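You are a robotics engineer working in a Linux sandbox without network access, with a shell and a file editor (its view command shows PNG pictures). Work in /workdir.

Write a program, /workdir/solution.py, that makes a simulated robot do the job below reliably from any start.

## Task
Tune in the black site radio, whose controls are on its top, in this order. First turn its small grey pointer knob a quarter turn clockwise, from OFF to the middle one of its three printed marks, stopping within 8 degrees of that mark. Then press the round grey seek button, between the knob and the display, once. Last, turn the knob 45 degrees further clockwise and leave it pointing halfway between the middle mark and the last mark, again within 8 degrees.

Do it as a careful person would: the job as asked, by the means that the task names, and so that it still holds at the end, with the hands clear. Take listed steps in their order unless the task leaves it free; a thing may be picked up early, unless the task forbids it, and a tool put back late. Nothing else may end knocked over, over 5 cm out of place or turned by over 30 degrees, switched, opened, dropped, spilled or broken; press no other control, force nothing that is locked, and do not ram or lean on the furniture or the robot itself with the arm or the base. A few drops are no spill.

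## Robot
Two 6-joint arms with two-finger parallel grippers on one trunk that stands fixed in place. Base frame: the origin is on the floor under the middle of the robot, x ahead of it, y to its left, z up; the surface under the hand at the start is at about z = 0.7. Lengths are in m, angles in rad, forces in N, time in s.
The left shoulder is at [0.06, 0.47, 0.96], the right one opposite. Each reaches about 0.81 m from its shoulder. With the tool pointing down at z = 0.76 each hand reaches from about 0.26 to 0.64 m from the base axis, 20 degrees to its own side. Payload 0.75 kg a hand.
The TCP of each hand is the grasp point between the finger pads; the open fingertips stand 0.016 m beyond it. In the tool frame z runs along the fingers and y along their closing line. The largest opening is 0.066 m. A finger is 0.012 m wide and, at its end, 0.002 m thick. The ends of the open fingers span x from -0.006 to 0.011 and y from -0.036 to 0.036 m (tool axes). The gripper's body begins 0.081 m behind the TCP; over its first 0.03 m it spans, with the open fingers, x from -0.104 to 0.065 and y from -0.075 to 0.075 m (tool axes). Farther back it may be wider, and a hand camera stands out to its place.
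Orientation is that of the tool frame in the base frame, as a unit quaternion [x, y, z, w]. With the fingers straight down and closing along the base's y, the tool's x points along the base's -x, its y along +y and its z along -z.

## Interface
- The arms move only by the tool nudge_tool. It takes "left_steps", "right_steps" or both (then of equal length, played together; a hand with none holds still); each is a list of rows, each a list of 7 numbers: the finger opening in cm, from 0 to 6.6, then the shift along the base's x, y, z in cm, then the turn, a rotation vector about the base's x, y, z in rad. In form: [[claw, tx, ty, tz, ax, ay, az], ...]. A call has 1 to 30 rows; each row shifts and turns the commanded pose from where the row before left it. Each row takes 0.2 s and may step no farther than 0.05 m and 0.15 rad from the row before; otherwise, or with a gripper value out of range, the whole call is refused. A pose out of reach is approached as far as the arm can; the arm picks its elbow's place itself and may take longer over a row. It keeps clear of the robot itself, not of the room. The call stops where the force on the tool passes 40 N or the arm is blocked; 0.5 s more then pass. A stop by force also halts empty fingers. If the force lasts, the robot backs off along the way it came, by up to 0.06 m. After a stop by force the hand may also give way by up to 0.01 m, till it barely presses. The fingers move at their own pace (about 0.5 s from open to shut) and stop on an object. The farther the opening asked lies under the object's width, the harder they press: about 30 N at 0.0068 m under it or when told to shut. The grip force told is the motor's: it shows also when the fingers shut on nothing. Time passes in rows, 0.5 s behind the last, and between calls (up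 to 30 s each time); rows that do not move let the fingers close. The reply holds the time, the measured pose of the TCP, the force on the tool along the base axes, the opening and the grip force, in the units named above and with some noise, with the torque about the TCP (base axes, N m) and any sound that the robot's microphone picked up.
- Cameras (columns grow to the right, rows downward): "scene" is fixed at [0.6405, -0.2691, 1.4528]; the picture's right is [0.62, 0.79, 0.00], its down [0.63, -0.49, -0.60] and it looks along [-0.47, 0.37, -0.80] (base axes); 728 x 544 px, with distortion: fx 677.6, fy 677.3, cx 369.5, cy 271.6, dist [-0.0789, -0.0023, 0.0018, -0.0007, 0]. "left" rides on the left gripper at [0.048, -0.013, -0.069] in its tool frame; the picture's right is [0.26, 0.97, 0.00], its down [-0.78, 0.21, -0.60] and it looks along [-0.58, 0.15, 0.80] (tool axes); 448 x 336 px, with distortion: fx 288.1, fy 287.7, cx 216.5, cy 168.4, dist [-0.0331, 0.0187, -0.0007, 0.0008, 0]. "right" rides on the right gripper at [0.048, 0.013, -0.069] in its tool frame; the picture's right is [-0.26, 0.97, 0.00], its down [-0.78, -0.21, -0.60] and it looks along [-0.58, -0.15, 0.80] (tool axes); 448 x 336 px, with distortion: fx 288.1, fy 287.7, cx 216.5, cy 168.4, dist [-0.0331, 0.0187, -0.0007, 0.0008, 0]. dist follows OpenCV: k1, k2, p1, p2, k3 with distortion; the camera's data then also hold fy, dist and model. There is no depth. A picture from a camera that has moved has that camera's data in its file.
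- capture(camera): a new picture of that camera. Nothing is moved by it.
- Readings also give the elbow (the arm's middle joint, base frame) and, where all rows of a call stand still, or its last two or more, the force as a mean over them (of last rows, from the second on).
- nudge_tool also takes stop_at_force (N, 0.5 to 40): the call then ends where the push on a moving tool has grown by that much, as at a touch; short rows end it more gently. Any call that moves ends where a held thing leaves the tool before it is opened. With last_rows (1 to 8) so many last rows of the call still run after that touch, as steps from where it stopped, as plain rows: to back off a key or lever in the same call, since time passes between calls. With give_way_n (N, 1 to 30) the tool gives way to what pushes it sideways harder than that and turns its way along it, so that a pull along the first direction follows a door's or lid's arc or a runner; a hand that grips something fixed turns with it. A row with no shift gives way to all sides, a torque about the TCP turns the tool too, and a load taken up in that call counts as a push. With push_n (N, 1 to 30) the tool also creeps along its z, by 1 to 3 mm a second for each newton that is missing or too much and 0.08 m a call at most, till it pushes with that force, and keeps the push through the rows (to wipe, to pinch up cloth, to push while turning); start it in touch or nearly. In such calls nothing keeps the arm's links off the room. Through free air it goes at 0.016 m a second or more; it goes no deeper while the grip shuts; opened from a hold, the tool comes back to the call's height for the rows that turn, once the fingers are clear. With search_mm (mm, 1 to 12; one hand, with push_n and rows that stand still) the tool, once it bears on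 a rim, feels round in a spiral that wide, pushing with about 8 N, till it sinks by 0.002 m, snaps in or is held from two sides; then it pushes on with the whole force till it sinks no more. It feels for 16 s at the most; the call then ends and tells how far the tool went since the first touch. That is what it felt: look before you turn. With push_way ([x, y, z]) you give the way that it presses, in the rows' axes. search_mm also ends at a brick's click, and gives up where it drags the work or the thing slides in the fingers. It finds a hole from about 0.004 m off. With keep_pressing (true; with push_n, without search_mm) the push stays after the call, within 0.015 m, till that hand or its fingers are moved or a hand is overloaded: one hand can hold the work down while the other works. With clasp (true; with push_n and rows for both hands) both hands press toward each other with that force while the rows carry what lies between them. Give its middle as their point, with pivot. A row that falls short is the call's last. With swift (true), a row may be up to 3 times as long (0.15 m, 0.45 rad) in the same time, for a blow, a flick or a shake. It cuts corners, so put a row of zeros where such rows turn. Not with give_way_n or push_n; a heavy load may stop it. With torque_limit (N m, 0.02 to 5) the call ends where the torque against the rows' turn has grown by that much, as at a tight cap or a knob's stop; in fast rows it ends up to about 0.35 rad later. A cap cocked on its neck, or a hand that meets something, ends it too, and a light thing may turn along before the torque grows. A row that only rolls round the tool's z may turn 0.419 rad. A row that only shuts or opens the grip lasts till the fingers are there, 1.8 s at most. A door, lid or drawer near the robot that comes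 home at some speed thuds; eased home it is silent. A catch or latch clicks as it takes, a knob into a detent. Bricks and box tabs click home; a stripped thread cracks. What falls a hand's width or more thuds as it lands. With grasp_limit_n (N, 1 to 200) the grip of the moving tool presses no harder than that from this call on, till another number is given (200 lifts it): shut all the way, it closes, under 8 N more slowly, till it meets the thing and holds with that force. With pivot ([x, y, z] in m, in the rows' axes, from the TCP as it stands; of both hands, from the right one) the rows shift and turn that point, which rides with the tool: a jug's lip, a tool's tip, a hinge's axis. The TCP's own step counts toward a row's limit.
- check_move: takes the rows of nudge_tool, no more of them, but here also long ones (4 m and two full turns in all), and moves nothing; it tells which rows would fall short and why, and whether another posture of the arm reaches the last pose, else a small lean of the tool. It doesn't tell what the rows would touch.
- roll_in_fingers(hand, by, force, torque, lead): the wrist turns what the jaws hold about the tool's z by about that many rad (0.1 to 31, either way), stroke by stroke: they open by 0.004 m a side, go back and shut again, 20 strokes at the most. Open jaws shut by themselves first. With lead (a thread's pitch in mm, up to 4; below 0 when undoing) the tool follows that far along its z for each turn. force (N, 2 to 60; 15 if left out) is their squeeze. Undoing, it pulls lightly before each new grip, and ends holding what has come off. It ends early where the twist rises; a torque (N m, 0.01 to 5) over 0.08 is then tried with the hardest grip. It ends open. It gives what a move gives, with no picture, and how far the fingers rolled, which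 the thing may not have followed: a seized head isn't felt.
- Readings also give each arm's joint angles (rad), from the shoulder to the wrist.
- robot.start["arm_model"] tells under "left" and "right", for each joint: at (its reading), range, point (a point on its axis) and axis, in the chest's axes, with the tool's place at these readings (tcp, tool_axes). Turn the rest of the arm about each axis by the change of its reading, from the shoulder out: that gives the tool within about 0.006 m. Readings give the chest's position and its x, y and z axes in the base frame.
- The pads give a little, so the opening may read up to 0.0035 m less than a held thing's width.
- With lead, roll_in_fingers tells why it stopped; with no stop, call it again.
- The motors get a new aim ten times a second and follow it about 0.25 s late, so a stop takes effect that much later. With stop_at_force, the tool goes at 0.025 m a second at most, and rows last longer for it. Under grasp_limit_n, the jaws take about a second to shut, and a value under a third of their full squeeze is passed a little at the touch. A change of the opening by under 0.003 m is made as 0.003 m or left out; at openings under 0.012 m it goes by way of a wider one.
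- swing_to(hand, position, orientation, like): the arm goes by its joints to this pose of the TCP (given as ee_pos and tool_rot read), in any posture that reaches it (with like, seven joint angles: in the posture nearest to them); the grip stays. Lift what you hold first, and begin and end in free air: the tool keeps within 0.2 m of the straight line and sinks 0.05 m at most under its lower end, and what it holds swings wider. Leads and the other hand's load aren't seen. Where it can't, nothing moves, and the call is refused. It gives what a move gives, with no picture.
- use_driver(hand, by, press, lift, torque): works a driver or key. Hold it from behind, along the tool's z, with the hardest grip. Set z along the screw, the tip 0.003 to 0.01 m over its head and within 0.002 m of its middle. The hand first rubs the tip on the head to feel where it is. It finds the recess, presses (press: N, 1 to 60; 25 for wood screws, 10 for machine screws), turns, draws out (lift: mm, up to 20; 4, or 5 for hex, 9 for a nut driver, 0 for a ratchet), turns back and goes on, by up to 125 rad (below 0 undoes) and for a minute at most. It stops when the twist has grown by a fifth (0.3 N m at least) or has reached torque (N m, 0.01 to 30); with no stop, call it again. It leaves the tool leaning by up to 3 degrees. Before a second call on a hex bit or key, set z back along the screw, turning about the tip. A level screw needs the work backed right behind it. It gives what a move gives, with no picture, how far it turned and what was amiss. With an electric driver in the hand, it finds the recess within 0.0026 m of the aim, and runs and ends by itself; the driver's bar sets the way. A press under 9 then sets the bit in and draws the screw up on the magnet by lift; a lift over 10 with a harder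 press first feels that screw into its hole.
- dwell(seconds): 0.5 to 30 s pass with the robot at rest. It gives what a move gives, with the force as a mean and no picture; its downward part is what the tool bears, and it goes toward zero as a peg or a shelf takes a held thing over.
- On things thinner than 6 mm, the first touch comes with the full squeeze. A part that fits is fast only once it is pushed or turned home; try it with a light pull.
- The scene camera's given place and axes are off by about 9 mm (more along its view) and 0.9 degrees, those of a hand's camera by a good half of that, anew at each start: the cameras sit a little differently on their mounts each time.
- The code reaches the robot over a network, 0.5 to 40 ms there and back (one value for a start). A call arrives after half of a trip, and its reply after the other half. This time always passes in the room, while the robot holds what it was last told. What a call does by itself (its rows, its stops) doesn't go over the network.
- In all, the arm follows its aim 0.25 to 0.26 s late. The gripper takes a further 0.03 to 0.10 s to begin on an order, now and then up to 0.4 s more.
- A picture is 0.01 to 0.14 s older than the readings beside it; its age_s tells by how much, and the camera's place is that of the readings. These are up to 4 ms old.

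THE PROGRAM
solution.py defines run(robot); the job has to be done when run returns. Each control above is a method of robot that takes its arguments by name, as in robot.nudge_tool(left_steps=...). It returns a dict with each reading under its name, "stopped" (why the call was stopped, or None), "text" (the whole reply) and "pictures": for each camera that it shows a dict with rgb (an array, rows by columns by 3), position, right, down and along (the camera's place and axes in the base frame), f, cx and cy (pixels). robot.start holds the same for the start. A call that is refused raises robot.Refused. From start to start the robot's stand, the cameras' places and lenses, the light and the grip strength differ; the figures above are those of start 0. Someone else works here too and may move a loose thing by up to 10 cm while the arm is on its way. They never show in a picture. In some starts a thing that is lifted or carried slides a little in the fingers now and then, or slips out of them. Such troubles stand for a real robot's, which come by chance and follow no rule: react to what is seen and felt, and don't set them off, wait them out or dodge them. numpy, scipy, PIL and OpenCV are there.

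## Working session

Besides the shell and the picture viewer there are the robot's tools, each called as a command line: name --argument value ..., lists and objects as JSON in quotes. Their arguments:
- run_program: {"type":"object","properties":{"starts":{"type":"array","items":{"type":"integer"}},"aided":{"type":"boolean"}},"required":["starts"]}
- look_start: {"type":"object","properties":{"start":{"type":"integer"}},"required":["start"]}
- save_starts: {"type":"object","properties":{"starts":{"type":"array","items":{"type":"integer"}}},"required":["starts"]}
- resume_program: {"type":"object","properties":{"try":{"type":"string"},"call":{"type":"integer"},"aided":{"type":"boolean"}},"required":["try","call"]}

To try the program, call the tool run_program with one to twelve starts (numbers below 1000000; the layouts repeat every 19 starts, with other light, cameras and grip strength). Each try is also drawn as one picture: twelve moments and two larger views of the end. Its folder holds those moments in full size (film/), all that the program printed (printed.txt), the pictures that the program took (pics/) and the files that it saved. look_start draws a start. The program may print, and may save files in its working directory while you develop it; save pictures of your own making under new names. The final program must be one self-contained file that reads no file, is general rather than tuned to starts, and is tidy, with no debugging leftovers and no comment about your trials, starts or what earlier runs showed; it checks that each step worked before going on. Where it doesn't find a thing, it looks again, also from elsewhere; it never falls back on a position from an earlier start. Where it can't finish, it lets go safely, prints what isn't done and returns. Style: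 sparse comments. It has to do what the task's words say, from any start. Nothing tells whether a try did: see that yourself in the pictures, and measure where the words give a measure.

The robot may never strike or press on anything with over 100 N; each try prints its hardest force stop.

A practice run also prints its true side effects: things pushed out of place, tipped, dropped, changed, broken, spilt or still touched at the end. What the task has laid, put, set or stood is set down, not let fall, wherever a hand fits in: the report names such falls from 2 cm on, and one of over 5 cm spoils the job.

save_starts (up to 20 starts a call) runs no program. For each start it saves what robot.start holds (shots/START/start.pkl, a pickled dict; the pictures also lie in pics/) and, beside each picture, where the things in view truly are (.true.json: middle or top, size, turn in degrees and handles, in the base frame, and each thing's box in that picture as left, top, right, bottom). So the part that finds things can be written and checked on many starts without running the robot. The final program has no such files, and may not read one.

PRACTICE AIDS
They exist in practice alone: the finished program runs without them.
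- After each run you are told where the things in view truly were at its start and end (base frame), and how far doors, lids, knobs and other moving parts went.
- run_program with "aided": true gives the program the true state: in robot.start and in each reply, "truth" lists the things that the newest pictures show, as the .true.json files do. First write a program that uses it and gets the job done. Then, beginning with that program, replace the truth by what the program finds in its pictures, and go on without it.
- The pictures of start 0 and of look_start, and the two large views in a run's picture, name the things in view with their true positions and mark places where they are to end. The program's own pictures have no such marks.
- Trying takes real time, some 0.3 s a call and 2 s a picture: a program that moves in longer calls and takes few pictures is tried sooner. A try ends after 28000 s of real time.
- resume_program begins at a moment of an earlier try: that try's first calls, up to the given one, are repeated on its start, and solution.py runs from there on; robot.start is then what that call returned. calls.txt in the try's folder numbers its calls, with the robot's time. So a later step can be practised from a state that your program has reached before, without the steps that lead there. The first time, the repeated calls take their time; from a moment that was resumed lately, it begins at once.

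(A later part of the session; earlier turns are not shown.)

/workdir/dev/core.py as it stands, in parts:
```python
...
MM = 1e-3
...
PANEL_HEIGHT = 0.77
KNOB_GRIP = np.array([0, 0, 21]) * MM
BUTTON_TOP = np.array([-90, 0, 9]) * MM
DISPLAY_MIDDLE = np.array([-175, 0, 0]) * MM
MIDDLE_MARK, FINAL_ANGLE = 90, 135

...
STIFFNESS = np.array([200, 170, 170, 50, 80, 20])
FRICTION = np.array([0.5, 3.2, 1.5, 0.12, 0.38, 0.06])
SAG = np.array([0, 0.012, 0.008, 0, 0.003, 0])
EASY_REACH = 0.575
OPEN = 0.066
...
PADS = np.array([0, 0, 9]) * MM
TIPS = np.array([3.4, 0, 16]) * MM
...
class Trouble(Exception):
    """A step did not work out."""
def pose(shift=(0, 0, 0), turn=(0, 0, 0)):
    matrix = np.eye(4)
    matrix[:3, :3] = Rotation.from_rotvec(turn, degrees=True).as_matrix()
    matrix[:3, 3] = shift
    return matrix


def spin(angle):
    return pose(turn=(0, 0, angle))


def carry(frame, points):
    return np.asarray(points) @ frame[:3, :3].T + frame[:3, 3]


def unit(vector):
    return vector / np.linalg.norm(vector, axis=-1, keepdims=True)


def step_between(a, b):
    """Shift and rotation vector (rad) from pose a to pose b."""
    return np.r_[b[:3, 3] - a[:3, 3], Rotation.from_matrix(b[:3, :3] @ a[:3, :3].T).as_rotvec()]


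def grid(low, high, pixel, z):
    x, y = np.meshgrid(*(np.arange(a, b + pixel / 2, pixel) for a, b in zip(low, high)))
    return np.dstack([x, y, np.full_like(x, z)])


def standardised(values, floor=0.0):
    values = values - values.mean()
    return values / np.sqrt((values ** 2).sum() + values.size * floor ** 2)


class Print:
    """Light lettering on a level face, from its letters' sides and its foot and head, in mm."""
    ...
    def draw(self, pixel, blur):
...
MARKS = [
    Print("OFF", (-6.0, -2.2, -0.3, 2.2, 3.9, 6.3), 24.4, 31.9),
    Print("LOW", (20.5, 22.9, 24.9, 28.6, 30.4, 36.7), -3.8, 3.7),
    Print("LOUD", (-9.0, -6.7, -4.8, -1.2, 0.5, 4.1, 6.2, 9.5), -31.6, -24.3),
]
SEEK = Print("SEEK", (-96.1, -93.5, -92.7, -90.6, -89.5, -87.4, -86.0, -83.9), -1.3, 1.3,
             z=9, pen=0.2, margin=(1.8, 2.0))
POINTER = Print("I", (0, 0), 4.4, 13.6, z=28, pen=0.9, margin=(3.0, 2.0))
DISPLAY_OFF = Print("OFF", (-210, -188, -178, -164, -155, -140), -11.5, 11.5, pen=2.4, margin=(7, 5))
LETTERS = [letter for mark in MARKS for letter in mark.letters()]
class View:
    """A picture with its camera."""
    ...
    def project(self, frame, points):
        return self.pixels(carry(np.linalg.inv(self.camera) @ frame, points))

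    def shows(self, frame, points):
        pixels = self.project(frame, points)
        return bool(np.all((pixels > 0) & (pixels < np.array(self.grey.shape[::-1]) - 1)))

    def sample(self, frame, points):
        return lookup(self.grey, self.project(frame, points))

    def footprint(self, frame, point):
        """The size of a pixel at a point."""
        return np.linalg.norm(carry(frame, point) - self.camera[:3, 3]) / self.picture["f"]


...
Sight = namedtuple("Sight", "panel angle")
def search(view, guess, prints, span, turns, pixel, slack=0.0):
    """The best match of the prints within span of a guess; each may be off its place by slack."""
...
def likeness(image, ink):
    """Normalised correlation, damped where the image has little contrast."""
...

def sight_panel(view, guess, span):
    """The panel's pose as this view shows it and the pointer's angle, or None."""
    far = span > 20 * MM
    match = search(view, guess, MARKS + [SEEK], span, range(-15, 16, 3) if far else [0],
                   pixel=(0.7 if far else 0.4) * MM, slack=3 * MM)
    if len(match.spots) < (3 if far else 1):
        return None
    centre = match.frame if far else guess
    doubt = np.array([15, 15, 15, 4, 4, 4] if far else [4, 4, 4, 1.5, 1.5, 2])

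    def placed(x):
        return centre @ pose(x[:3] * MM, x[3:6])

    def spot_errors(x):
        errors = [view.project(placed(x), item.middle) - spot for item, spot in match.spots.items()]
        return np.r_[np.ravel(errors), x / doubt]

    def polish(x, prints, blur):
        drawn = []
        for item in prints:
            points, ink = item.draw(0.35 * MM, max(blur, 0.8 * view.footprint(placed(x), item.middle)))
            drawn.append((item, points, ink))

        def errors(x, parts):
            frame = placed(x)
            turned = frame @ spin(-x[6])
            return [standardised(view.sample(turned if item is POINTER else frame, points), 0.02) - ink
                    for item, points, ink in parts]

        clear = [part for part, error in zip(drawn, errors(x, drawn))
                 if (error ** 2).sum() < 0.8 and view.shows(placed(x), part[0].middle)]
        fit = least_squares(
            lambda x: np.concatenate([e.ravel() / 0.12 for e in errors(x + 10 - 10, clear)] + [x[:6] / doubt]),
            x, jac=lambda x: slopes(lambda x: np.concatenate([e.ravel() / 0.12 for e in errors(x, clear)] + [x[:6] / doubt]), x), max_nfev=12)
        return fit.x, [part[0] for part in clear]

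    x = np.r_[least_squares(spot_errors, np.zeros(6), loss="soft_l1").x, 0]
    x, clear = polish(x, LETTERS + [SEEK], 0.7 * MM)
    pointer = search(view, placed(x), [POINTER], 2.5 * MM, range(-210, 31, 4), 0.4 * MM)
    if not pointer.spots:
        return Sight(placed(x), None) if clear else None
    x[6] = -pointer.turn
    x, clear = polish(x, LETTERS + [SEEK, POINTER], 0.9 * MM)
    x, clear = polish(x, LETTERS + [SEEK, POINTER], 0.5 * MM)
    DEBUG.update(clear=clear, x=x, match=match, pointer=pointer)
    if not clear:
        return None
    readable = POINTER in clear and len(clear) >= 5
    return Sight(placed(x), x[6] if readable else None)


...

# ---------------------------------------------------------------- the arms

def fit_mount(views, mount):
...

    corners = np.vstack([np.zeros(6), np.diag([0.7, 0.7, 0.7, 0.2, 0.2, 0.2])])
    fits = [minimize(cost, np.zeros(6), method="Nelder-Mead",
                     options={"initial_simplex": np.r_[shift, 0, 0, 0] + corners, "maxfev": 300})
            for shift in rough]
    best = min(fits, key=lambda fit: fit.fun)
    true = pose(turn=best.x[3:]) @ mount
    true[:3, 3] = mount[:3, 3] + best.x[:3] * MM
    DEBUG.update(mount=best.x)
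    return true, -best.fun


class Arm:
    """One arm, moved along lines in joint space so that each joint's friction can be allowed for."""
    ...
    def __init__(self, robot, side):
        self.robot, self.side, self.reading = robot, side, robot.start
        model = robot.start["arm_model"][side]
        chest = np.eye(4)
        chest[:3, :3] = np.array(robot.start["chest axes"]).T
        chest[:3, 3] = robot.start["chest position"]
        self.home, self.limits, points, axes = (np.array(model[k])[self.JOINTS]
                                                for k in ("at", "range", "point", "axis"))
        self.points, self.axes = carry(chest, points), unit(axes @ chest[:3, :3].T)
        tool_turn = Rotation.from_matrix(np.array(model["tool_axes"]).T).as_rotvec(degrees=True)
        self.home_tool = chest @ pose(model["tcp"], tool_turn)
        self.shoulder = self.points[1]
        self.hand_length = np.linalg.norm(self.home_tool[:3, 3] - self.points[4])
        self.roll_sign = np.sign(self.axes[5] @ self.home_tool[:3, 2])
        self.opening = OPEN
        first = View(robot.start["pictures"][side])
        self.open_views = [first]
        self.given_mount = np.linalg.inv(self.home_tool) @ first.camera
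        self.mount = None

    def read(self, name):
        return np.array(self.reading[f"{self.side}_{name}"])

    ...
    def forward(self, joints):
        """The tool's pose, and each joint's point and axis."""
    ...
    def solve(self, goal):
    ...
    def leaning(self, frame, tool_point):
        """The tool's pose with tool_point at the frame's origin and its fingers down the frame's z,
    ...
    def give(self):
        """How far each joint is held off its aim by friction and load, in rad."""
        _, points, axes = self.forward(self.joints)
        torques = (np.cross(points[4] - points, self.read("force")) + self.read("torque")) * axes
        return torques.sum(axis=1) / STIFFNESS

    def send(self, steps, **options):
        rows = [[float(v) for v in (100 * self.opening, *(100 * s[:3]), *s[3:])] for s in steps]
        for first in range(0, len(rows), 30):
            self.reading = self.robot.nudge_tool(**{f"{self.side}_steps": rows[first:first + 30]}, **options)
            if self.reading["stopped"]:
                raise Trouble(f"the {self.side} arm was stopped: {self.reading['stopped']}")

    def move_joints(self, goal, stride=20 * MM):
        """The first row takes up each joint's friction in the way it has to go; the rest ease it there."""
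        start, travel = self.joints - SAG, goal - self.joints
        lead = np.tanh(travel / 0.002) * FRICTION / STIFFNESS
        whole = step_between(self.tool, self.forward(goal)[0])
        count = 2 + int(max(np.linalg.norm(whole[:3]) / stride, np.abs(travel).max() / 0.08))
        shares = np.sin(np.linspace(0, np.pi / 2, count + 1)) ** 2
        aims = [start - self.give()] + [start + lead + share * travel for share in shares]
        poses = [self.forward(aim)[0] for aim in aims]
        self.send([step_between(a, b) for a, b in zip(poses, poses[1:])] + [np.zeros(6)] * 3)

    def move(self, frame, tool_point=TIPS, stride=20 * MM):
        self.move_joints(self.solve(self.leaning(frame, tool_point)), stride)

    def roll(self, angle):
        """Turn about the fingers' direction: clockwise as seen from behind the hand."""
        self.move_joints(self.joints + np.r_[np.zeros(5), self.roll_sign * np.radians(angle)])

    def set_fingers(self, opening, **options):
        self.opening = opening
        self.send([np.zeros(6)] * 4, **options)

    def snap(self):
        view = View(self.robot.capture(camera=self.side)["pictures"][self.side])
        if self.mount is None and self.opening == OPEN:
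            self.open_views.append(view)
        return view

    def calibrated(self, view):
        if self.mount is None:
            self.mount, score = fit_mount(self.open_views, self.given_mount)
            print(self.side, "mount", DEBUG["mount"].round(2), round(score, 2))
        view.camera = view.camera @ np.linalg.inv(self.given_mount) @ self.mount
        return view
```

```bash
cd /workdir/dev; cp core.py core_old.py; python - <<'E'
s=open('core.py').read()
a=s.index('def sight_panel'); b=s.index('# ---------------------------------------------------------------- the arms')
new='''def sight_panel(view, guess, span):
    """The panel's pose as this view shows it and the pointer's angle if it is readable, or None."""
    far = span > 20 * MM
    match = search(view, guess, MARKS + [SEEK], span, range(-36, 37, 3) if far else [0],
                   pixel=(0.7 if far else 0.4) * MM, slack=3 * MM)
    if len(match.spots) < (3 if far else 1):
        return None
    # Unknowns: the panel's shift (mm) and turn from centre, the pointer's angle and its shift (mm).
    centre = match.frame if far else guess
    doubt = np.r_[[15, 15, 15, 4, 4, 4] if far else [4, 4, 4, 1.5, 1.5, 2], 1000, 0.5, 0.5]

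    def placed(x, item=None):
        panel = centre @ pose(x[:3] * MM, x[3:6])
        return panel @ spin(-x[6]) @ pose(np.r_[x[7:], 0] * MM) if item is POINTER else panel

    def spot_errors(x):
        errors = [view.project(placed(x), item.middle) - spot for item, spot in match.spots.items()]
        return np.r_[np.ravel(errors), x / doubt]

    def polish(x, prints, blur):
        drawn = {item: item.draw(0.35 * MM, max(blur, 0.8 * view.footprint(placed(x), item.middle)))
                 for item in prints}

        def mismatch(x, item):
            points, ink = drawn[item]
            return (standardised(view.sample(placed(x, item), points), 0.02) - ink).ravel()

        def errors(x):
            return np.concatenate([mismatch(x, item) / 0.12 for item in clear] + [x / doubt])

        clear = [item for item in prints
                 if (mismatch(x, item) ** 2).sum() < 0.8 and view.shows(placed(x, item), item.middle)]
        return least_squares(errors, x, jac=lambda x: slopes(errors, x), max_nfev=12).x, clear

    x = least_squares(spot_errors, np.zeros(9), loss="soft_l1").x
    x, clear = polish(x, LETTERS + [SEEK], 0.7 * MM)
    pointer = search(view, placed(x), [POINTER], 2.5 * MM, range(-210, 31, 4), 0.4 * MM)
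    x[6] = -pointer.turn
    x[7:] = (np.linalg.inv(placed(x, POINTER)) @ pointer.frame)[:2, 3] / MM
    for blur in (0.9 * MM, 0.5 * MM):
        x, clear = polish(x, LETTERS + [SEEK] + list(pointer.spots), blur)
    DEBUG.update(clear=clear, x=x, match=match, pointer=pointer)
    if len(clear) < (4 if far else 3):
        return None
    return Sight(placed(x), x[6] if POINTER in clear else None)


def slopes(function, x, step=0.1):
    return np.array([function(x + d) - function(x - d) for d in step * np.eye(len(x))]).T / (2 * step)


DEBUG = {}


'''
s=s[:a]+new+s[b:]
s=s.replace('POINTER = Print("I", (0, 0), 4.4, 13.6, z=28, pen=0.9, margin=(3.0, 2.0))','POINTER = Print("I", (0, 0), 5.0, 15.0, z=28, pen=0.9, margin=(3.0, 2.5))')
open('core.py','w').write(s)
E
sed -i 's/print(i,t,s.angle,DEBUG\[.pointer.\].score,DEBUG\[.x.\]\[6\])/print(i,t,s.angle and round(s.angle-t,1),round(float(DEBUG["pointer"].score),2),DEBUG["x"],"".join(c.layout[0] for c in DEBUG["clear"]))/' t5.py; time python t5.py
```

```text
right mount [-9.02  0.91  0.15 -0.1  -0.11  0.12] 0.83
8 0.0 1.4 0.83 [ 1.47  0.71  0.69  3.18 -1.57 -0.44  1.38  0.28 -0.44] FFLOWLOUDSEEKI
10 0.0 -1.1 0.69 [ 1.98  2.41 -0.9  -0.5   0.55 -0.18 -1.1   0.15 -0.72] OLOWLOUDSEEKI
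12 0.0 1.6 0.63 [ 0.05 -3.26 -0.42  0.35 -1.24  0.14  1.62  0.11 -1.35] OFFLOWUDI
14 0.0 0.6 0.62 [-0.29  0.08  0.42 -0.11  0.22  0.01  0.61  0.2  -1.12] OFFLOWUDI
16 0.0 0.5 0.57 [-0.32  0.25  0.31 -0.04  0.2  -0.01  0.49  0.22 -1.18] OFFLOUDI
18 1.3 None 0.39 [-0.12 -0.06 -0.32  0.69  0.74 -0.01  0.    0.    0.  ] OFFWSEEK
20 46.6 2.6 0.66 [ 0.49 -0.32  0.1   0.26 -1.29 -0.28 49.17  0.06  0.1 ] OFFLOWI
22 90.2 0.7 0.77 [ 0.92 -1.75  0.49 -0.39  0.23  0.19 90.89  0.02  0.13] FFLOUDSEEKI
24 90.2 0.7 0.81 [ 0.    0.35 -0.14 -0.16 -0.01  0.02 90.93  0.13  0.01] OFFLOLOUDSEEKI
26 90.2 1.9 0.76 [ 2.07  2.32  0.76 -0.4  -0.29 -0.13 92.14  0.22 -0.05] OFFLOUDSEEKI
28 90.2 0.6 0.82 [ 1.56  2.88 -1.79  0.01  0.6  -0.07 90.78  0.03 -0.01] OFFLOWLOUDSEEKI
left mount [  6.27  -5.85 -12.69   0.05  -0.02   0.01] 0.84
33 90.2 0.0 0.79 [-1.88  1.26  1.39 -2.99  1.27  0.25 90.2   0.06 -0.25] OFFLOUDSEEKI
35 90.2 0.2 0.76 [ 0.68 -2.19 -0.37  0.27  0.19 -3.2  90.37  0.01 -0.14] OFFLOUDSEEKI
37 90.2 0.1 0.72 [-0.39  0.12  0.04  0.03 -0.04  0.06 90.25  0.05 -0.32] OFFLOUDSEEKI
39 90.2 -0.1 0.7 [-0.2  -0.02  0.03 -0.03  0.13  0.01 90.06  0.07 -0.11] OFFLOUDSEEKI
real	0m10.703s
user	0m15.143s
sys	0m0.997s
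```

```bash
cd /workdir/dev; python - <<'E'
s=open('core.py').read()
s=s.replace('''    DEBUG.update(clear=clear, x=x, match=match, pointer=pointer)
''','').replace('''DEBUG = {}


''','').replace('''    DEBUG.update(mount=best.x)
''','')
s=s.replace('KNOB_GRIP = np.array([0, 0, 21]) * MM\nBUTTON_TOP = np.array([-90, 0, 9]) * MM\nDISPLAY_MIDDLE = np.array([-175, 0, 0]) * MM\nMIDDLE_MARK, FINAL_ANGLE = 90, 135',
'''KNOB_GRIP = np.array([0, 0, 23]) * MM
BUTTON_TOP = np.array([-90, 0, 9]) * MM
DISPLAY_MIDDLE = np.array([-175, 0, 0]) * MM
DISPLAY_HALF = np.array([42, 15, 0]) * MM
UP = np.array([0, 0, 1]) * MM
BAR_WIDTH = 12 * MM
MIDDLE_MARK, FINAL_ANGLE = 90, 135''')
s=s.replace('''FRICTION = np.array([0.5, 3.2, 1.5, 0.12, 0.38, 0.06])
SAG = np.array([0, 0.012, 0.008, 0, 0.003, 0])''','''FRICTION = np.array([0.5, 2.8, 1.3, 0.1, 0.36, 0.05])
SAG = np.array([0, 0.0045, 0.001, 0, 0, 0])''')
a=s.index('    def send(self'); 
s=s[:a]+'''    def send(self, steps, **options):
        rows = []
        for step in steps:
            parts = 1 + int(max(np.linalg.norm(step[:3]) / 0.045, np.linalg.norm(step[3:]) / 0.14))
            rows += [np.r_[100 * self.opening, 100 * step[:3] / parts, step[3:] / parts].tolist()] * parts
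        for first in range(0, len(rows), 30):
            self.reading = self.robot.nudge_tool(**{f"{self.side}_steps": rows[first:first + 30]}, **options)
            self.clicks += "click" in str(self.reading.get("heard"))
            if self.reading["stopped"]:
                raise Trouble(f"the {self.side} arm was stopped: {self.reading['stopped']}")

    def move_joints(self, goal, stride=20 * MM):
        """The first step takes up each joint's friction in the way it has to go; the rest ease it there."""
        start, travel = self.joints, goal - self.joints
        lead = np.tanh(travel / 0.002) * FRICTION / STIFFNESS - SAG
        whole = step_between(self.tool, self.forward(goal)[0])
        count = 2 + int(max(np.linalg.norm(whole[:3]) / stride, np.abs(travel).max() / 0.08))
        shares = np.sin(np.linspace(0, np.pi / 2, count + 1)) ** 2
        aims = [start - self.give()] + [start + lead + share * travel for share in shares]
        poses = [self.forward(aim)[0] for aim in aims]
        self.send([step_between(a, b) for a, b in zip(poses, poses[1:])] + [np.zeros(6)] * 3)

    def move(self, frame, tool_point=TIPS, stride=20 * MM):
        self.move_joints(self.solve(self.leaning(frame, tool_point)), stride)

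    def roll(self, angle):
        """Turn about the fingers' direction: clockwise as seen from behind the hand."""
        self.move_joints(self.joints + np.r_[np.zeros(5), self.roll_sign * np.radians(angle)])

    def rise(self, height):
        tool = self.tool
        if height > tool[2, 3] + 5 * MM:
            tool[2, 3] = height
            self.move_joints(self.solve(tool))

    def set_fingers(self, opening, **options):
        self.opening = opening
        self.send([np.zeros(6)] * 4, **options)

    def snap(self):
        view = View(self.robot.capture(camera=self.side)["pictures"][self.side])
        if self.mount is None and self.opening == OPEN:
            self.open_views.append(view)
        return view

    def calibrated_view(self):
        """A new picture with its camera where it truly sits, or None while that is not known."""
        view = self.snap()
        if self.mount is None:
            mount, score = fit_mount(self.open_views, self.given_mount)
            if score < 0.55:
                return None
            self.mount = mount
        view.camera = view.camera @ np.linalg.inv(self.given_mount) @ self.mount
        return view
'''
s=s.replace("        self.opening = OPEN\n        first","        self.opening, self.clicks = OPEN, 0\n        first")
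open('core.py','w').write(s)
E
cat > job.py <<'E'


# ---------------------------------------------------------------- the job

# Per hand: where it waits, and from where it sees the whole panel. With each place goes the side,
# clockwise from OFF, that its camera is on; this keeps the hand's long end off the shelf behind.
WAITING = {"right": pose((0.33, -0.25, 0.92), (0, 0, 180)), "left": pose((0.33, 0.27, 0.92))}
VANTAGE = {"right": (np.array([60, -30, 90]) * MM, 90), "left": (np.array([-205, -30, 90]) * MM, 270)}
OTHER_VANTAGES = np.array([(-45, 10, 0), (45, 10, 0), (0, -70, 10), (-100, -30, 10), (100, -30, 10)]) * MM
WIDE, ROUGH, NEAR = 130 * MM, 40 * MM, 12 * MM
CLOSE_ENOUGH = 3.5
ATTEMPTS = 4


class Tuner:
    def __init__(self, robot):
        self.robot = robot
        self.right, self.left = Arm(robot, "right"), Arm(robot, "left")
        self.panel = self.view = None

    def at(self, point, side):
        return self.panel @ pose(point) @ spin(-side)

    def look(self, arm, span):
        """Renew the panel's pose; return the pointer's angle, or None if it is not readable."""
        self.view = arm.calibrated_view()
        sight = self.view and sight_panel(self.view, self.panel, span)
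        if not sight:
            raise Trouble(f"the {arm.side} camera does not find the radio's controls")
        self.panel = sight.panel
        return sight.angle

    def find_radio(self):
        views = [View(picture) for picture in self.robot.start["pictures"].values()]
        for arm in (self.left, self.right):
            arm.move(pose(WAITING[arm.side][:3, 3], (0, 0, 90)))
            arm.snap()
            arm.move(WAITING[arm.side])
            arm.snap()
        for arm, place in [(None, None), (self.right, (0.42, -0.2, 0.92)), (self.left, (0.42, 0.2, 0.92)),
                           (self.right, (0.36, -0.08, 0.92)), (self.left, (0.36, 0.08, 0.92))]:
            if arm:
                arm.move(pose(place) @ spin(180 if arm is self.right else 0))
                views = [arm.snap()]
                arm.move(WAITING[arm.side])
            views.append(View(self.robot.capture(camera="scene")["pictures"]["scene"]))
            score, panel = max(map(find_display, views), key=lambda found: found[0])
            if score > 0.6:
                self.panel = panel
                return
        raise Trouble("the radio is not to be seen")

    def survey(self, arm):
        """Look at the whole panel, from other places too if need be; return the pointer's angle."""
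        point, side = VANTAGE[arm.side]
        for shift in [np.zeros(3), *OTHER_VANTAGES]:
            try:
                arm.move(self.at(point + shift, side))
                angle = self.look(arm, WIDE)
            except Trouble:
                continue
            if angle is not None:
                return angle
        raise Trouble(f"the {arm.side} camera cannot read the knob")

    def settle(self, arm, tool_point, point, side):
        """Bring a point of the tool to a point of the panel, looking after each move."""
        for slack in np.arange(1.5, 4.1, 0.5) * MM:
            arm.move(self.at(point, side), tool_point, stride=8 * MM)
            self.look(arm, NEAR)
            miss = carry(np.linalg.inv(self.panel) @ arm.tool, tool_point) - point
            if np.all(np.abs(miss) < slack * np.array([1, 1, 1.5])):
                return
        raise Trouble(f"the {arm.side} hand does not come to rest where it should")

    def back_off(self, arm):
        """Let go and rise above the radio's rails."""
        if arm.opening != OPEN and arm.read("width") > 4 * MM:
            arm.set_fingers(OPEN)
        arm.rise(self.panel[2, 3] + 75 * MM)
        if arm.opening != OPEN:
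            arm.set_fingers(OPEN)

    def withdraw(self, arm):
        if self.panel is not None:
            self.back_off(arm)
        arm.move(WAITING[arm.side])

    def twist(self, arm, angle, target):
        arm.move(self.at(KNOB_GRIP + 42 * UP, angle), PADS)
        closer = self.look(arm, ROUGH)
        angle = angle if closer is None else closer
        arm.move(self.at(KNOB_GRIP + 12 * UP, angle), PADS, stride=8 * MM)
        self.look(arm, NEAR)
        self.settle(arm, PADS, KNOB_GRIP, angle)
        arm.set_fingers(0, grasp_limit_n=15)
        if abs(arm.read("width") - BAR_WIDTH) > 5 * MM:
            raise Trouble("the fingers did not close on the knob's bar")
        # The bar lines up with the pads, so the hand's own heading is the knob's.
        x, y, _ = np.cross(self.panel[:3, :3].T @ arm.tool[:3, 1], (0, 0, -1))
        arm.roll((target - np.degrees(np.arctan2(x, y)) + 180) % 360 - 180)

    def turn_knob(self, target):
        arm, trouble = self.right, None
        angle = self.survey(arm)
        for _ in range(ATTEMPTS):
            try:
                self.twist(arm, angle, target)
            except Trouble as caught:
                trouble = caught
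            self.back_off(arm)
            angle = self.survey(arm)
            if abs(angle - target) < CLOSE_ENOUGH:
                return self.withdraw(arm)
        raise Trouble(f"the knob stands at {angle:.0f} degrees" + (f" ({trouble})" if trouble else ""))

    def read_display(self):
        """The display as the last picture shows it, blurred enough to be compared."""
        points = grid((DISPLAY_MIDDLE - DISPLAY_HALF)[:2], (DISPLAY_MIDDLE + DISPLAY_HALF)[:2], MM, 0)
        return cv2.GaussianBlur(self.view.sample(self.panel, points), (0, 0), 1.0)

    def poke(self, arm):
        side = VANTAGE[arm.side][1]
        arm.move(self.at(BUTTON_TOP + 55 * UP, side))
        self.look(arm, ROUGH)
        arm.move(self.at(BUTTON_TOP + 28 * UP, side), stride=8 * MM)
        self.look(arm, NEAR)
        self.settle(arm, TIPS, BUTTON_TOP + 16 * UP, side)
        arm.set_fingers(0)
        arm.move(self.at(BUTTON_TOP - 9 * UP, side), stride=4 * MM)
        for _ in range(3):
            if arm.clicks or arm.read("force")[2] > 14:
                break
            arm.send([np.r_[-3 * UP, 0, 0, 0], np.zeros(6)])

    def press_seek(self):
        arm, trouble = self.left, "no click, and the display stays as it was"
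        self.survey(arm)
        before = self.read_display()
        for _ in range(ATTEMPTS):
            arm.clicks = 0
            try:
                self.poke(arm)
            except Trouble as caught:
                trouble = caught
            self.back_off(arm)
            self.survey(arm)
            after = self.read_display()
            if arm.clicks or likeness(after, standardised(before[4:-4, 4:-4])).max() < 0.7:
                return self.withdraw(arm)
        raise Trouble(trouble)


def run(robot):
    tuner = Tuner(robot)
    steps = [("find the radio", tuner.find_radio),
             ("turn the knob to the middle mark", lambda: tuner.turn_knob(MIDDLE_MARK)),
             ("press the seek button", tuner.press_seek),
             ("turn the knob on by 45 degrees", lambda: tuner.turn_knob(FINAL_ANGLE))]
    for done, (_, step) in enumerate(steps):
        try:
            step()
        except (Trouble, robot.Refused) as trouble:
            print(f"Stopped: {trouble}. Not done: {'; '.join(name for name, _ in steps[done:])}.")
            for arm in (tuner.right, tuner.left):
                try:
                    tuner.withdraw(arm)
                except (Trouble, robot.Refused) as trouble:
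                    print(f"The {arm.side} hand is not clear: {trouble}.")
            return
    print("The radio is tuned in.")
E
cat > harness.py <<'E'


import pickle as _pickle
_run = run
_T = {}


class _Spy:
    def __init__(self, robot):
        self._r, self.start, self.Refused = robot, robot.start, robot.Refused
        self.log = [("start", {}, robot.start)]
        _T["spy"] = self

    def __getattr__(self, name):
        def call(**kw):
            r = getattr(self._r, name)(**kw)
            self.log.append((name, kw, r))
            if r.get("heard") or r.get("stopped"):
                print("   >>", len(self.log) - 1, r.get("heard"), r.get("stopped"))
            return r
        return call


_move_joints = Arm.move_joints
_MOVES, _SIGHTS = [], []


def _logged(self, goal, *a, **k):
    q0, g0 = self.joints, self.give()
    try:
        _move_joints(self, goal, *a, **k)
    finally:
        e = step_between(self.forward(goal)[0], self.tool)
        _MOVES.append((self.side, q0, g0 * STIFFNESS, goal, self.joints, self.give() * STIFFNESS))
        print(f"   {self.side[0]} t={self.reading['time']} err", (e[:3] * 1e3).round(1), np.degrees(e[3:]).round(1), "F", self.read("force"), "w", self.read("width"))


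Arm.move_joints = _logged
_look = Tuner.look


def _look2(self, arm, span):
    old = self.panel
    try:
        a = _look(self, arm, span)
    except Trouble as t:
        print("NO SIGHT", len(_T["spy"].log) - 1, t)
        _SIGHTS.append((len(_T["spy"].log) - 1, self.view and self.view.camera, old, span, None, None))
        raise
    _SIGHTS.append((len(_T["spy"].log) - 1, self.view.camera, old, span, self.panel, a))
    rel = np.linalg.inv(self.panel) @ arm.tool
    print("sight", len(_T["spy"].log) - 1, (step_between(old, self.panel)[:3] * 1e3).round(1), a and round(a, 1), "pads", (carry(rel, PADS) * 1e3).round(1), "tips", (carry(rel, TIPS) * 1e3).round(1),
          [t.get("now") for t in _T["spy"].log[-1][2].get("truth", [])][:2])
    return a


Tuner.look = _look2
_fit_mount, _find_display, _likeness = fit_mount, find_display, likeness


def fit_mount(views, mount):
    m, s = _fit_mount(views, mount)
    print("mount", (step_between(mount, m) * [1e3, 1e3, 1e3, 57, 57, 57]).round(2), round(s, 2))
    return m, s


def find_display(view):
    s, f = _find_display(view)
    print("display", round(float(s), 2), f[:3, 3].round(3), round(np.degrees(np.arctan2(f[1, 0], f[0, 0]))))
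    return s, f


_read_display = Tuner.read_display


def _rd(self):
    d = _read_display(self)
    if "d" in _T:
        print("display likeness", likeness(d, standardised(_T["d"][4:-4, 4:-4])).max())
    _T["d"] = d
    return d


Tuner.read_display = _rd


def run(robot):
    np.set_printoptions(suppress=True, linewidth=200)
    spy = _Spy(robot)
    try:
        _run(spy)
    finally:
        _pickle.dump((spy.log, _MOVES, _SIGHTS), open("log.pkl", "wb"))
E
cat core.py job.py harness.py > ../solution.py; cd ..; python -c "
import solution as s,numpy as np
for a in (0,45,90,135):
    up=s.spin(-a)@s.pose(turn=180*s.unit(np.array([1,1,0])))
    x,y,_=np.cross(up[:3,1],(0,0,-1));print(a,np.degrees(np.arctan2(x,y)),up[:3,0])
"
```

```text
0 -2.148247645749551e-31 [ 3.74939946e-33  1.00000000e+00 -8.65956056e-17]
45 45.00000000000001 [ 7.07106781e-01  7.07106781e-01 -8.65956056e-17]
90 89.99999999999999 [ 1.00000000e+00  2.22044605e-16 -8.65956056e-17]
135 135.0 [ 7.07106781e-01 -7.07106781e-01 -8.65956056e-17]
```

run_program --starts '[0,1,2]' --aided true

```text
start 0: the program ran to its end; ended at 124 s after 59 calls; force stops 0; side effects: none; picture: runs/005_start0/film.png
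truly, at the start (base frame, m): radio volume knob middle [0.45, -0.09, 0.782], turned to 0.0 degrees (shut 0.0, open 180.0); radio seek button middle [0.45, 0.0, 0.775], slid to -0.0 (shut 0.0, open 0.004); site radio middle [0.45, 0.0, 0.759], turned -90.0 degrees
truly, at the end (base frame, m): radio volume knob middle [0.448, -0.092, 0.782], turned to 135.1 degrees (shut 0.0, open 180.0); radio seek button middle [0.449, -0.002, 0.775], slid to -0.0 (shut 0.0, open 0.004); site radio middle [0.449, -0.002, 0.759], turned -90.0 degrees; tool battery middle [0.402, 0.565, 0.773], turned -155.0 degrees; battery charger middle [0.4, 0.57, 0.728], turned -155.0 degrees
truly, parts that move: radio volume knob turns from 0 (shut) to 180 (open) degrees: 0 at the start, 0 to 135.1 on the way, 135.1 at the end; radio seek button slides from 0 (shut) to 4 (open) mm: -0 at the start, -0 to 3.2 on the way, -0 at the end
[ 5.7 -2.4  3.9] 90.0 pads [-203.8  -21.2   91.2] tips [-207.3  -21.3   84.2] [90.0, -0.0]
   l t=65.7 err [ 0.5  1.5 -4.3] [0.1 0.4 0.3] F [-12.6  15.8   1.7] w 0.0659
sight 28 [-5.2 -1.1  0.2] 90.4 pads [-89.7   4.1  67.7] tips [-92.    5.   60.4] [90.0, -0.0]
   l t=68.2 err [-1.2 -2.1  3.5] [-0.5 -0.2 -0.1] F [-10.1  12.5   3.2] w 0.0659
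sight 30 [-0.6  0.5  0. ] 90.3 pads [-84.9  -1.5  47.7] tips [-87.2  -0.6  40.4] [90.0, -0.0]
   l t=70.4 err [ 1.5 -2.8  3.2] [-0.6 -0.6 -0.2] F [-13.3  15.5   1.4] w 0.0659
sight 32 [-0.   0.3  0. ] 90.4 pads [-84.3   0.8  35.3] tips [-86.6   1.7  28. ] [90.0, -0.0]
   l t=72.5 err [-0.8  0.8 -1.8] [ 0.3 -0.  -0. ] F [  7.4 -10.6   1.8] w 0.0659
sight 34 [-0.   0.   0.3] 89.9 pads [-88.5  -1.6  30.2] tips [-90.9  -0.9  22.9] [90.0, -0.0]
   l t=77.3 err [ 1.9 -2.   7. ] [-0.1 -0.3 -0.1] F [-4.3  5.2  5.1] w 0.0
   >> 37 click None
   l t=80.3 err [-0.1 -0.9 -6.8] [0.2 0.4 0.1] F [ 0.8 -0.2 -9.3] w 0.0
   l t=85.2 err [-1.7  0.2  2.3] [-0.1  0.1 -0.3] F [ 15.4 -16.8  -3.2] w 0.0659
sight 41 [5.7 0.5 0.8] 90.5 pads [-201.9  -36.7   97.8] tips [-205.3  -36.7   90.8] [90.0, -0.0]
display likeness 0.57349867
   l t=89.6 err [ 1.6 -0.5  6.7] [-0.5 -0.7  0.2] F [10.9 -9.4 -0.1] w 0.0659
   r t=92.8 err [ 0.4 -2.5 -1.4] [ 0.2  0.2 -0.2] F [-13.4 -13.1  -1. ] w 0.0655
sight 44 [-5.4  1.5 -5.6] 90.6 pads [ 61.7 -25.6 100.1] tips [ 65.  -25.1  93.1] [90.0, -0.0]
   r t=96.5 err [-2.1 -1.1 -4.3] [-0.7  0.1 -0.2] F [-18.1 -19.   -0.2] w 0.0655
sight 46 [-0.8  0.5  1. ] 91.1 pads [ 1.5 -1.3 59.7] tips [ 5.  -1.4 52.8] [90.0, -0.0]
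   r t=99.4 err [-0.8  0.2  1.1] [ 0.2  0.1 -0.1] F [2.9 4.4 5.6] w 0.0655
sight 48 [ 0.7 -0.1  0.1] 91.4 pads [-0.2 -1.6 36. ] tips [ 3.1 -1.7 29. ] [90.0, -0.0]
   r t=101.9 err [1.6 0.9 3.1] [ 0.4 -0.5  0.4] F [0.5 1.4 6. ] w 0.0655
sight 50 [ 0.2 -0.   0. ] 91.0 pads [-1.1  1.3 26.2] tips [ 2.3  1.3 19.1] [90.0, -0.0]
   r t=104.0 err [0.4 0.8 1.5] [ 0.1 -0.3 -0. ] F [-3.  -3.5  2.7] w 0.0655
sight 52 [ 0.  -0.   0.2] 90.2 pads [-0.9  0.4 24.4] tips [ 2.5  0.4 17.4] [90.0, -0.0]
   r t=111.4 err [ 1.1 -0.5 -0.1] [-1.5 -0.5  0.2] F [-7.3 -8.  -2.6] w 0.0113
   r t=116.1 err [3.  4.4 0.7] [ 0.3 -0.3 -0.1] F [ 1.2  0.2 -8.9] w 0.0659
   r t=119.8 err [-1.  -0.1  0.6] [ 0.5  1.1 -0.4] F [15.9 15.1 -2.3] w 0.0659
sight 58 [-0.5 -0.  -1. ] 134.5 pads [ 57.  -30.9  98.3] tips [ 60.3 -31.   91.3] [135.1, -0.0]
   r t=124.0 err [1.8 1.4 6.7] [ 0.6 -0.2  0.7] F [11.7 11.2 -0.4] w 0.0659
The radio is tuned in.

start 1: the program ran to its end; ended at 131 s after 65 calls; force stops 1, the hardest at 40 N; side effects: none; picture: runs/005_start1/film.png
truly, at the start (base frame, m): radio volume knob middle [0.5, -0.09, 0.782], turned to 0.0 degrees (shut 0.0, open 180.0); radio seek button middle [0.5, 0.0, 0.775], slid to -0.0 (shut 0.0, open 0.004); site radio middle [0.5, 0.0, 0.759], turned -90.0 degrees
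truly, at the end (base frame, m): radio volume knob middle [0.5, -0.09, 0.782], turned to 134.2 degrees (shut 0.0, open 180.0); radio seek button middle [0.5, 0.0, 0.775], slid to -0.0 (shut 0.0, open 0.004); site radio middle [0.5, 0.0, 0.759], turned -90.0 degrees; tool battery middle [0.452, 0.565, 0.773], turned -155.0 degrees; battery charger middle [0.45, 0.57, 0.728], turned -155.0 degrees
truly, parts that move: radio volume knob turns from 0 (shut) to 180 (open) degrees: 0 at the start, 0 to 134.2 on the way, 134.2 at the end; radio seek button slides from 0 (shut) to 4 (open) mm: -0 at the start, -0 to 4 on the way, -0 at the end
  1.7] w 0.066
sight 34 [-0.2  0.5 -0.2] 90.1 pads [-85.9   1.4  35.7] tips [-87.4   3.   28.2] [90.3, -0.0]
   l t=75.5 err [-0.7  1.  -2.3] [0.3 0.1 0. ] F [ 10.  -10.8  -0.8] w 0.066
sight 36 [ 0.3 -0.2  0. ] 90.7 pads [-89.7  -2.6  30.2] tips [-91.4  -1.   22.7] [90.3, -0.0]
   l t=80.3 err [ 2.7 -2.6  7.4] [-1.  -0.7  0.3] F [-2.6  3.2  5.8] w 0.0
   >> 39 click None
   l t=83.4 err [ 1.9 -1.  -4.5] [ 0.5  0.  -0.3] F [ 3.8 -3.3 -7. ] w 0.0
   l t=88.1 err [0.9 3.  1.5] [0.3 0.2 0.1] F [ 15.4 -12.4  -3. ] w 0.066
sight 43 [ 3.6 -2.1  2.3] 90.7 pads [-207.2  -31.9   95.8] tips [-210.6  -31.9   88.8] [90.3, -0.0]
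display likeness 0.5738694
   l t=93.0 err [ 2.4 -0.3 12.1] [-0.8 -0.8  0.2] F [10.7 -8.7  0.9] w 0.066
   r t=96.5 err [-1.7 -0.8 -2.5] [-0.  -0.1 -0.1] F [-19.9 -14.6  -2.2] w 0.066
sight 46 [-1.4  6.8 -6.4] 91.0 pads [ 62.1 -24.7 103.5] tips [ 65.8 -24.6  96.7] [90.3, -0.0]
   r t=100.1 err [-0.3 -1.6 -2.5] [-0.4 -0.   0.3] F [-21.8 -19.6   0.5] w 0.066
sight 48 [-3.5  1.  -1.1] 91.2 pads [ 2.1  2.9 63.5] tips [ 5.3  3.2 56.4] [90.3, -0.0]
   r t=103.0 err [0.6 1.  3.9] [ 0.3 -0.5  0. ] F [-1.2 -1.4  4.9] w 0.066
sight 50 [-1.2 -0.1 -0.1] 90.7 pads [-1.2  1.9 38.9] tips [ 2.   2.  31.8] [90.3, -0.0]
   r t=105.3 err [3.2 2.4 5.4] [ 0.6 -0.7  0. ] F [3.2 3.8 5.9] w 0.066
sight 52 [-0.3 -0.   0. ] 91.0 pads [-2.7  3.6 28.2] tips [ 0.5  3.7 21.2] [90.3, -0.0]
   r t=107.4 err [-2.9  1.4 -0.4] [-0.2  0.4  0.1] F [-13.3 -12.9   2.7] w 0.066
sight 54 [-0.2 -0.5 -0.1] 90.9 pads [-1.8 -2.9 22.7] tips [ 1.5 -2.9 15.7] [90.3, -0.0]
   r t=109.5 err [-1.7 -1.4 -4.4] [-0.3  0.5 -0. ] F [ 3.2  2.3 -6.1] w 0.066
sight 56 [ 0.1 -0.   0.5] 90.9 pads [ 1.5 -2.1 18.2] tips [ 4.9 -2.1 11.1] [90.3, -0.0]
   r t=111.7 err [ 1.9 -0.1  0.1] [ 0.3 -0.3 -0.2] F [13.6 12.3 -6.4] w 0.066
sight 58 [ 0.1  0.3 -0.2] 90.9 pads [ 0.3  1.9 23.3] tips [ 3.5  1.9 16.3] [90.3, -0.0]
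   >> 60 None stopped in row 13 (right hand): the force on the tool passed its limit at 40 N (the readings are from after the stop); the commanded pose is now the measured one
   r t=118.8 err [-0.8  1.4  1.6] [-1.7 -0.4  1.2] F [-3.9 -2.   0.3] w 0.0111
   r t=122.5 err [ 1.1  0.2 -4. ] [-0.4  0.2  0.2] F [-2.9 -1.9 -9.4] w 0.066
   r t=126.2 err [-2.6  0.9 -2.9] [ 0.4  1.5 -0.1] F [20.4 18.7 -2.1] w 0.066
sight 64 [ 4.7 -1.4  1.3] 133.4 pads [ 55.2 -37.4  92.8] tips [ 58.5 -37.7  85.7] [134.2, -0.0]
   r t=130.6 err [1.5 2.4 9.4] [ 0.4 -0.4  0.5] F [12.9 11.9  1.5] w 0.066
The radio is tuned in.

start 2: the program ran to its end; ended at 133 s after 64 calls; force stops 1, the hardest at 40 N; side effects: none; picture: runs/005_start2/film.png
truly, at the start (base frame, m): radio volume knob middle [0.5, -0.04, 0.782], turned to 0.0 degrees (shut 0.0, open 180.0); radio seek button middle [0.5, 0.05, 0.775], slid to -0.0 (shut 0.0, open 0.004); site radio middle [0.5, 0.05, 0.759], turned -90.0 degrees
truly, at the end (base frame, m): radio volume knob middle [0.501, -0.039, 0.782], turned to 133.9 degrees (shut 0.0, open 180.0); radio seek button middle [0.501, 0.051, 0.775], slid to -0.0 (shut 0.0, open 0.004); site radio middle [0.501, 0.051, 0.759], turned -90.0 degrees
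truly, parts that move: radio volume knob turns from 0 (shut) to 180 (open) degrees: 0 at the start, 0 to 133.9 on the way, 133.9 at the end; radio seek button slides from 0 (shut) to 4 (open) mm: -0 at the start, -0 to 2.9 on the way, -0 at the end
7  3.8] w 0.066
sight 32 [ 0.6  0.8 -0.3] 91.4 pads [-84.7   0.7  49.1] tips [-87.2   1.7  41.8] [90.6, -0.0]
   l t=74.4 err [ 1.4 -2.1  3.3] [-0.6 -0.3 -0.1] F [-7.9  7.3  3.1] w 0.066
sight 34 [-0.3 -0.1  0.3] 90.9 pads [-85.5   1.   35.1] tips [-88.    1.9  27.9] [90.6, -0.0]
   l t=76.5 err [0.7 0.3 1.1] [-0.1 -0.   0.4] F [ 2.8 -2.1  1.3] w 0.066
sight 36 [-0.1 -0.1  0.1] 90.6 pads [-87.8  -0.2  33.4] tips [-90.5   0.7  26.2] [90.6, -0.0]
   >> 38 click None
   l t=81.5 err [ 2.2 -1.8  6.3] [-0.6 -0.7  0.1] F [-9.9 11.5  5.8] w 0.0
   l t=83.7 err [ 1.8 -1.7 -1.6] [-0.   0.4 -0. ] F [-2.2  2.2 -8.6] w 0.0
   l t=88.3 err [-0.   0.4  4.4] [-0.5  0.1 -0. ] F [ 18.2 -13.6  -1.9] w 0.066
sight 42 [-8.  -2.6  1.8] 89.9 pads [-204.4  -22.6  100.7] tips [-207.7  -22.6   93.7] [90.6, -0.0]
display likeness 0.57449716
   l t=92.8 err [ 2.5 -0.7 10.5] [-0.3 -0.7 -0.1] F [12.4 -8.6  1.4] w 0.066
   r t=96.8 err [-0.4 -1.7 -4.4] [-0.1  0.1  0.2] F [-17.  -15.7  -1.3] w 0.066
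sight 45 [13.9  6.8 -2.1] 91.0 pads [ 60.7 -48.8  95.7] tips [ 63.9 -49.7  88.7] [90.6, -0.0]
   r t=100.5 err [-0.7  2.3 -0.1] [ 0.5 -0.2  0.2] F [-17.4 -19.    1.3] w 0.066
sight 47 [ 3.6 -3.5  2. ] 92.4 pads [-5.2 -4.  63.4] tips [-3.  -2.8 56. ] [90.6, -0.0]
   r t=103.2 err [1.8 2.6 6.2] [ 0.6 -0.8  0.2] F [0.2 0.6 4.6] w 0.066
sight 49 [-2.  -0.  -0.7] 92.3 pads [-2.1  4.5 41.8] tips [ 0.2  5.7 34.4] [90.6, -0.0]
   r t=105.7 err [0.6 0.4 1.8] [-0.1  0.  -0.5] F [-18.7 -19.4   2.3] w 0.066
sight 51 [-1.1  1.2 -1. ] 91.3 pads [ 0.9  1.9 25.7] tips [ 3.4  2.9 18.4] [90.6, -0.0]
   r t=107.8 err [ 0.5 -1.7 -5.3] [-0.3  0.1 -0.1] F [19.1 21.5 -4.1] w 0.066
sight 53 [-0.6  0.5  0.1] 91.3 pads [ 2.2  0.4 17.5] tips [ 4.7  1.4 10.2] [90.6, -0.0]
   r t=109.8 err [-3.1  1.6 -2.9] [-0.5  0.2  0.4] F [ 1.4  1.2 -8. ] w 0.066
sight 55 [0.2 0.3 0.9] 91.6 pads [-1.7 -3.5 19.5] tips [ 0.8 -2.5 12.2] [90.6, -0.0]
   r t=111.9 err [-1.2 -1.3 -4.5] [-0.4  0.3  0.4] F [21.4 22.7 -5.5] w 0.066
sight 57 [-0.1 -0.2 -0.5] 91.8 pads [ 0.9 -1.6 19. ] tips [ 3.3 -0.6 11.7] [90.6, -0.0]
   r t=120.2 err [-2.   0.2  4.5] [-2.  -0.7 -0.2] F [-23.6 -24.9 -10.2] w 0.0116
   r t=123.7 err [-0.6  0.6 -3.2] [-0.4  0.3 -0.1] F [ 1.4  0.4 -7. ] w 0.0657
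   r t=127.5 err [ 1.1 -1.4  0.2] [0.3 2.  0.1] F [12.2 12.3 -5.4] w 0.0657
sight 63 [-0.4 -1.  -1.4] 133.3 pads [ 56.6 -28.8  98.7] tips [ 60.  -29.   91.7] [133.9, -0.0]
   r t=132.9 err [0.  0.3 7.2] [ 0.1 -0.7 -0.1] F [11.4 10.3 -0.2] w 0.0657
The radio is tuned in.
```

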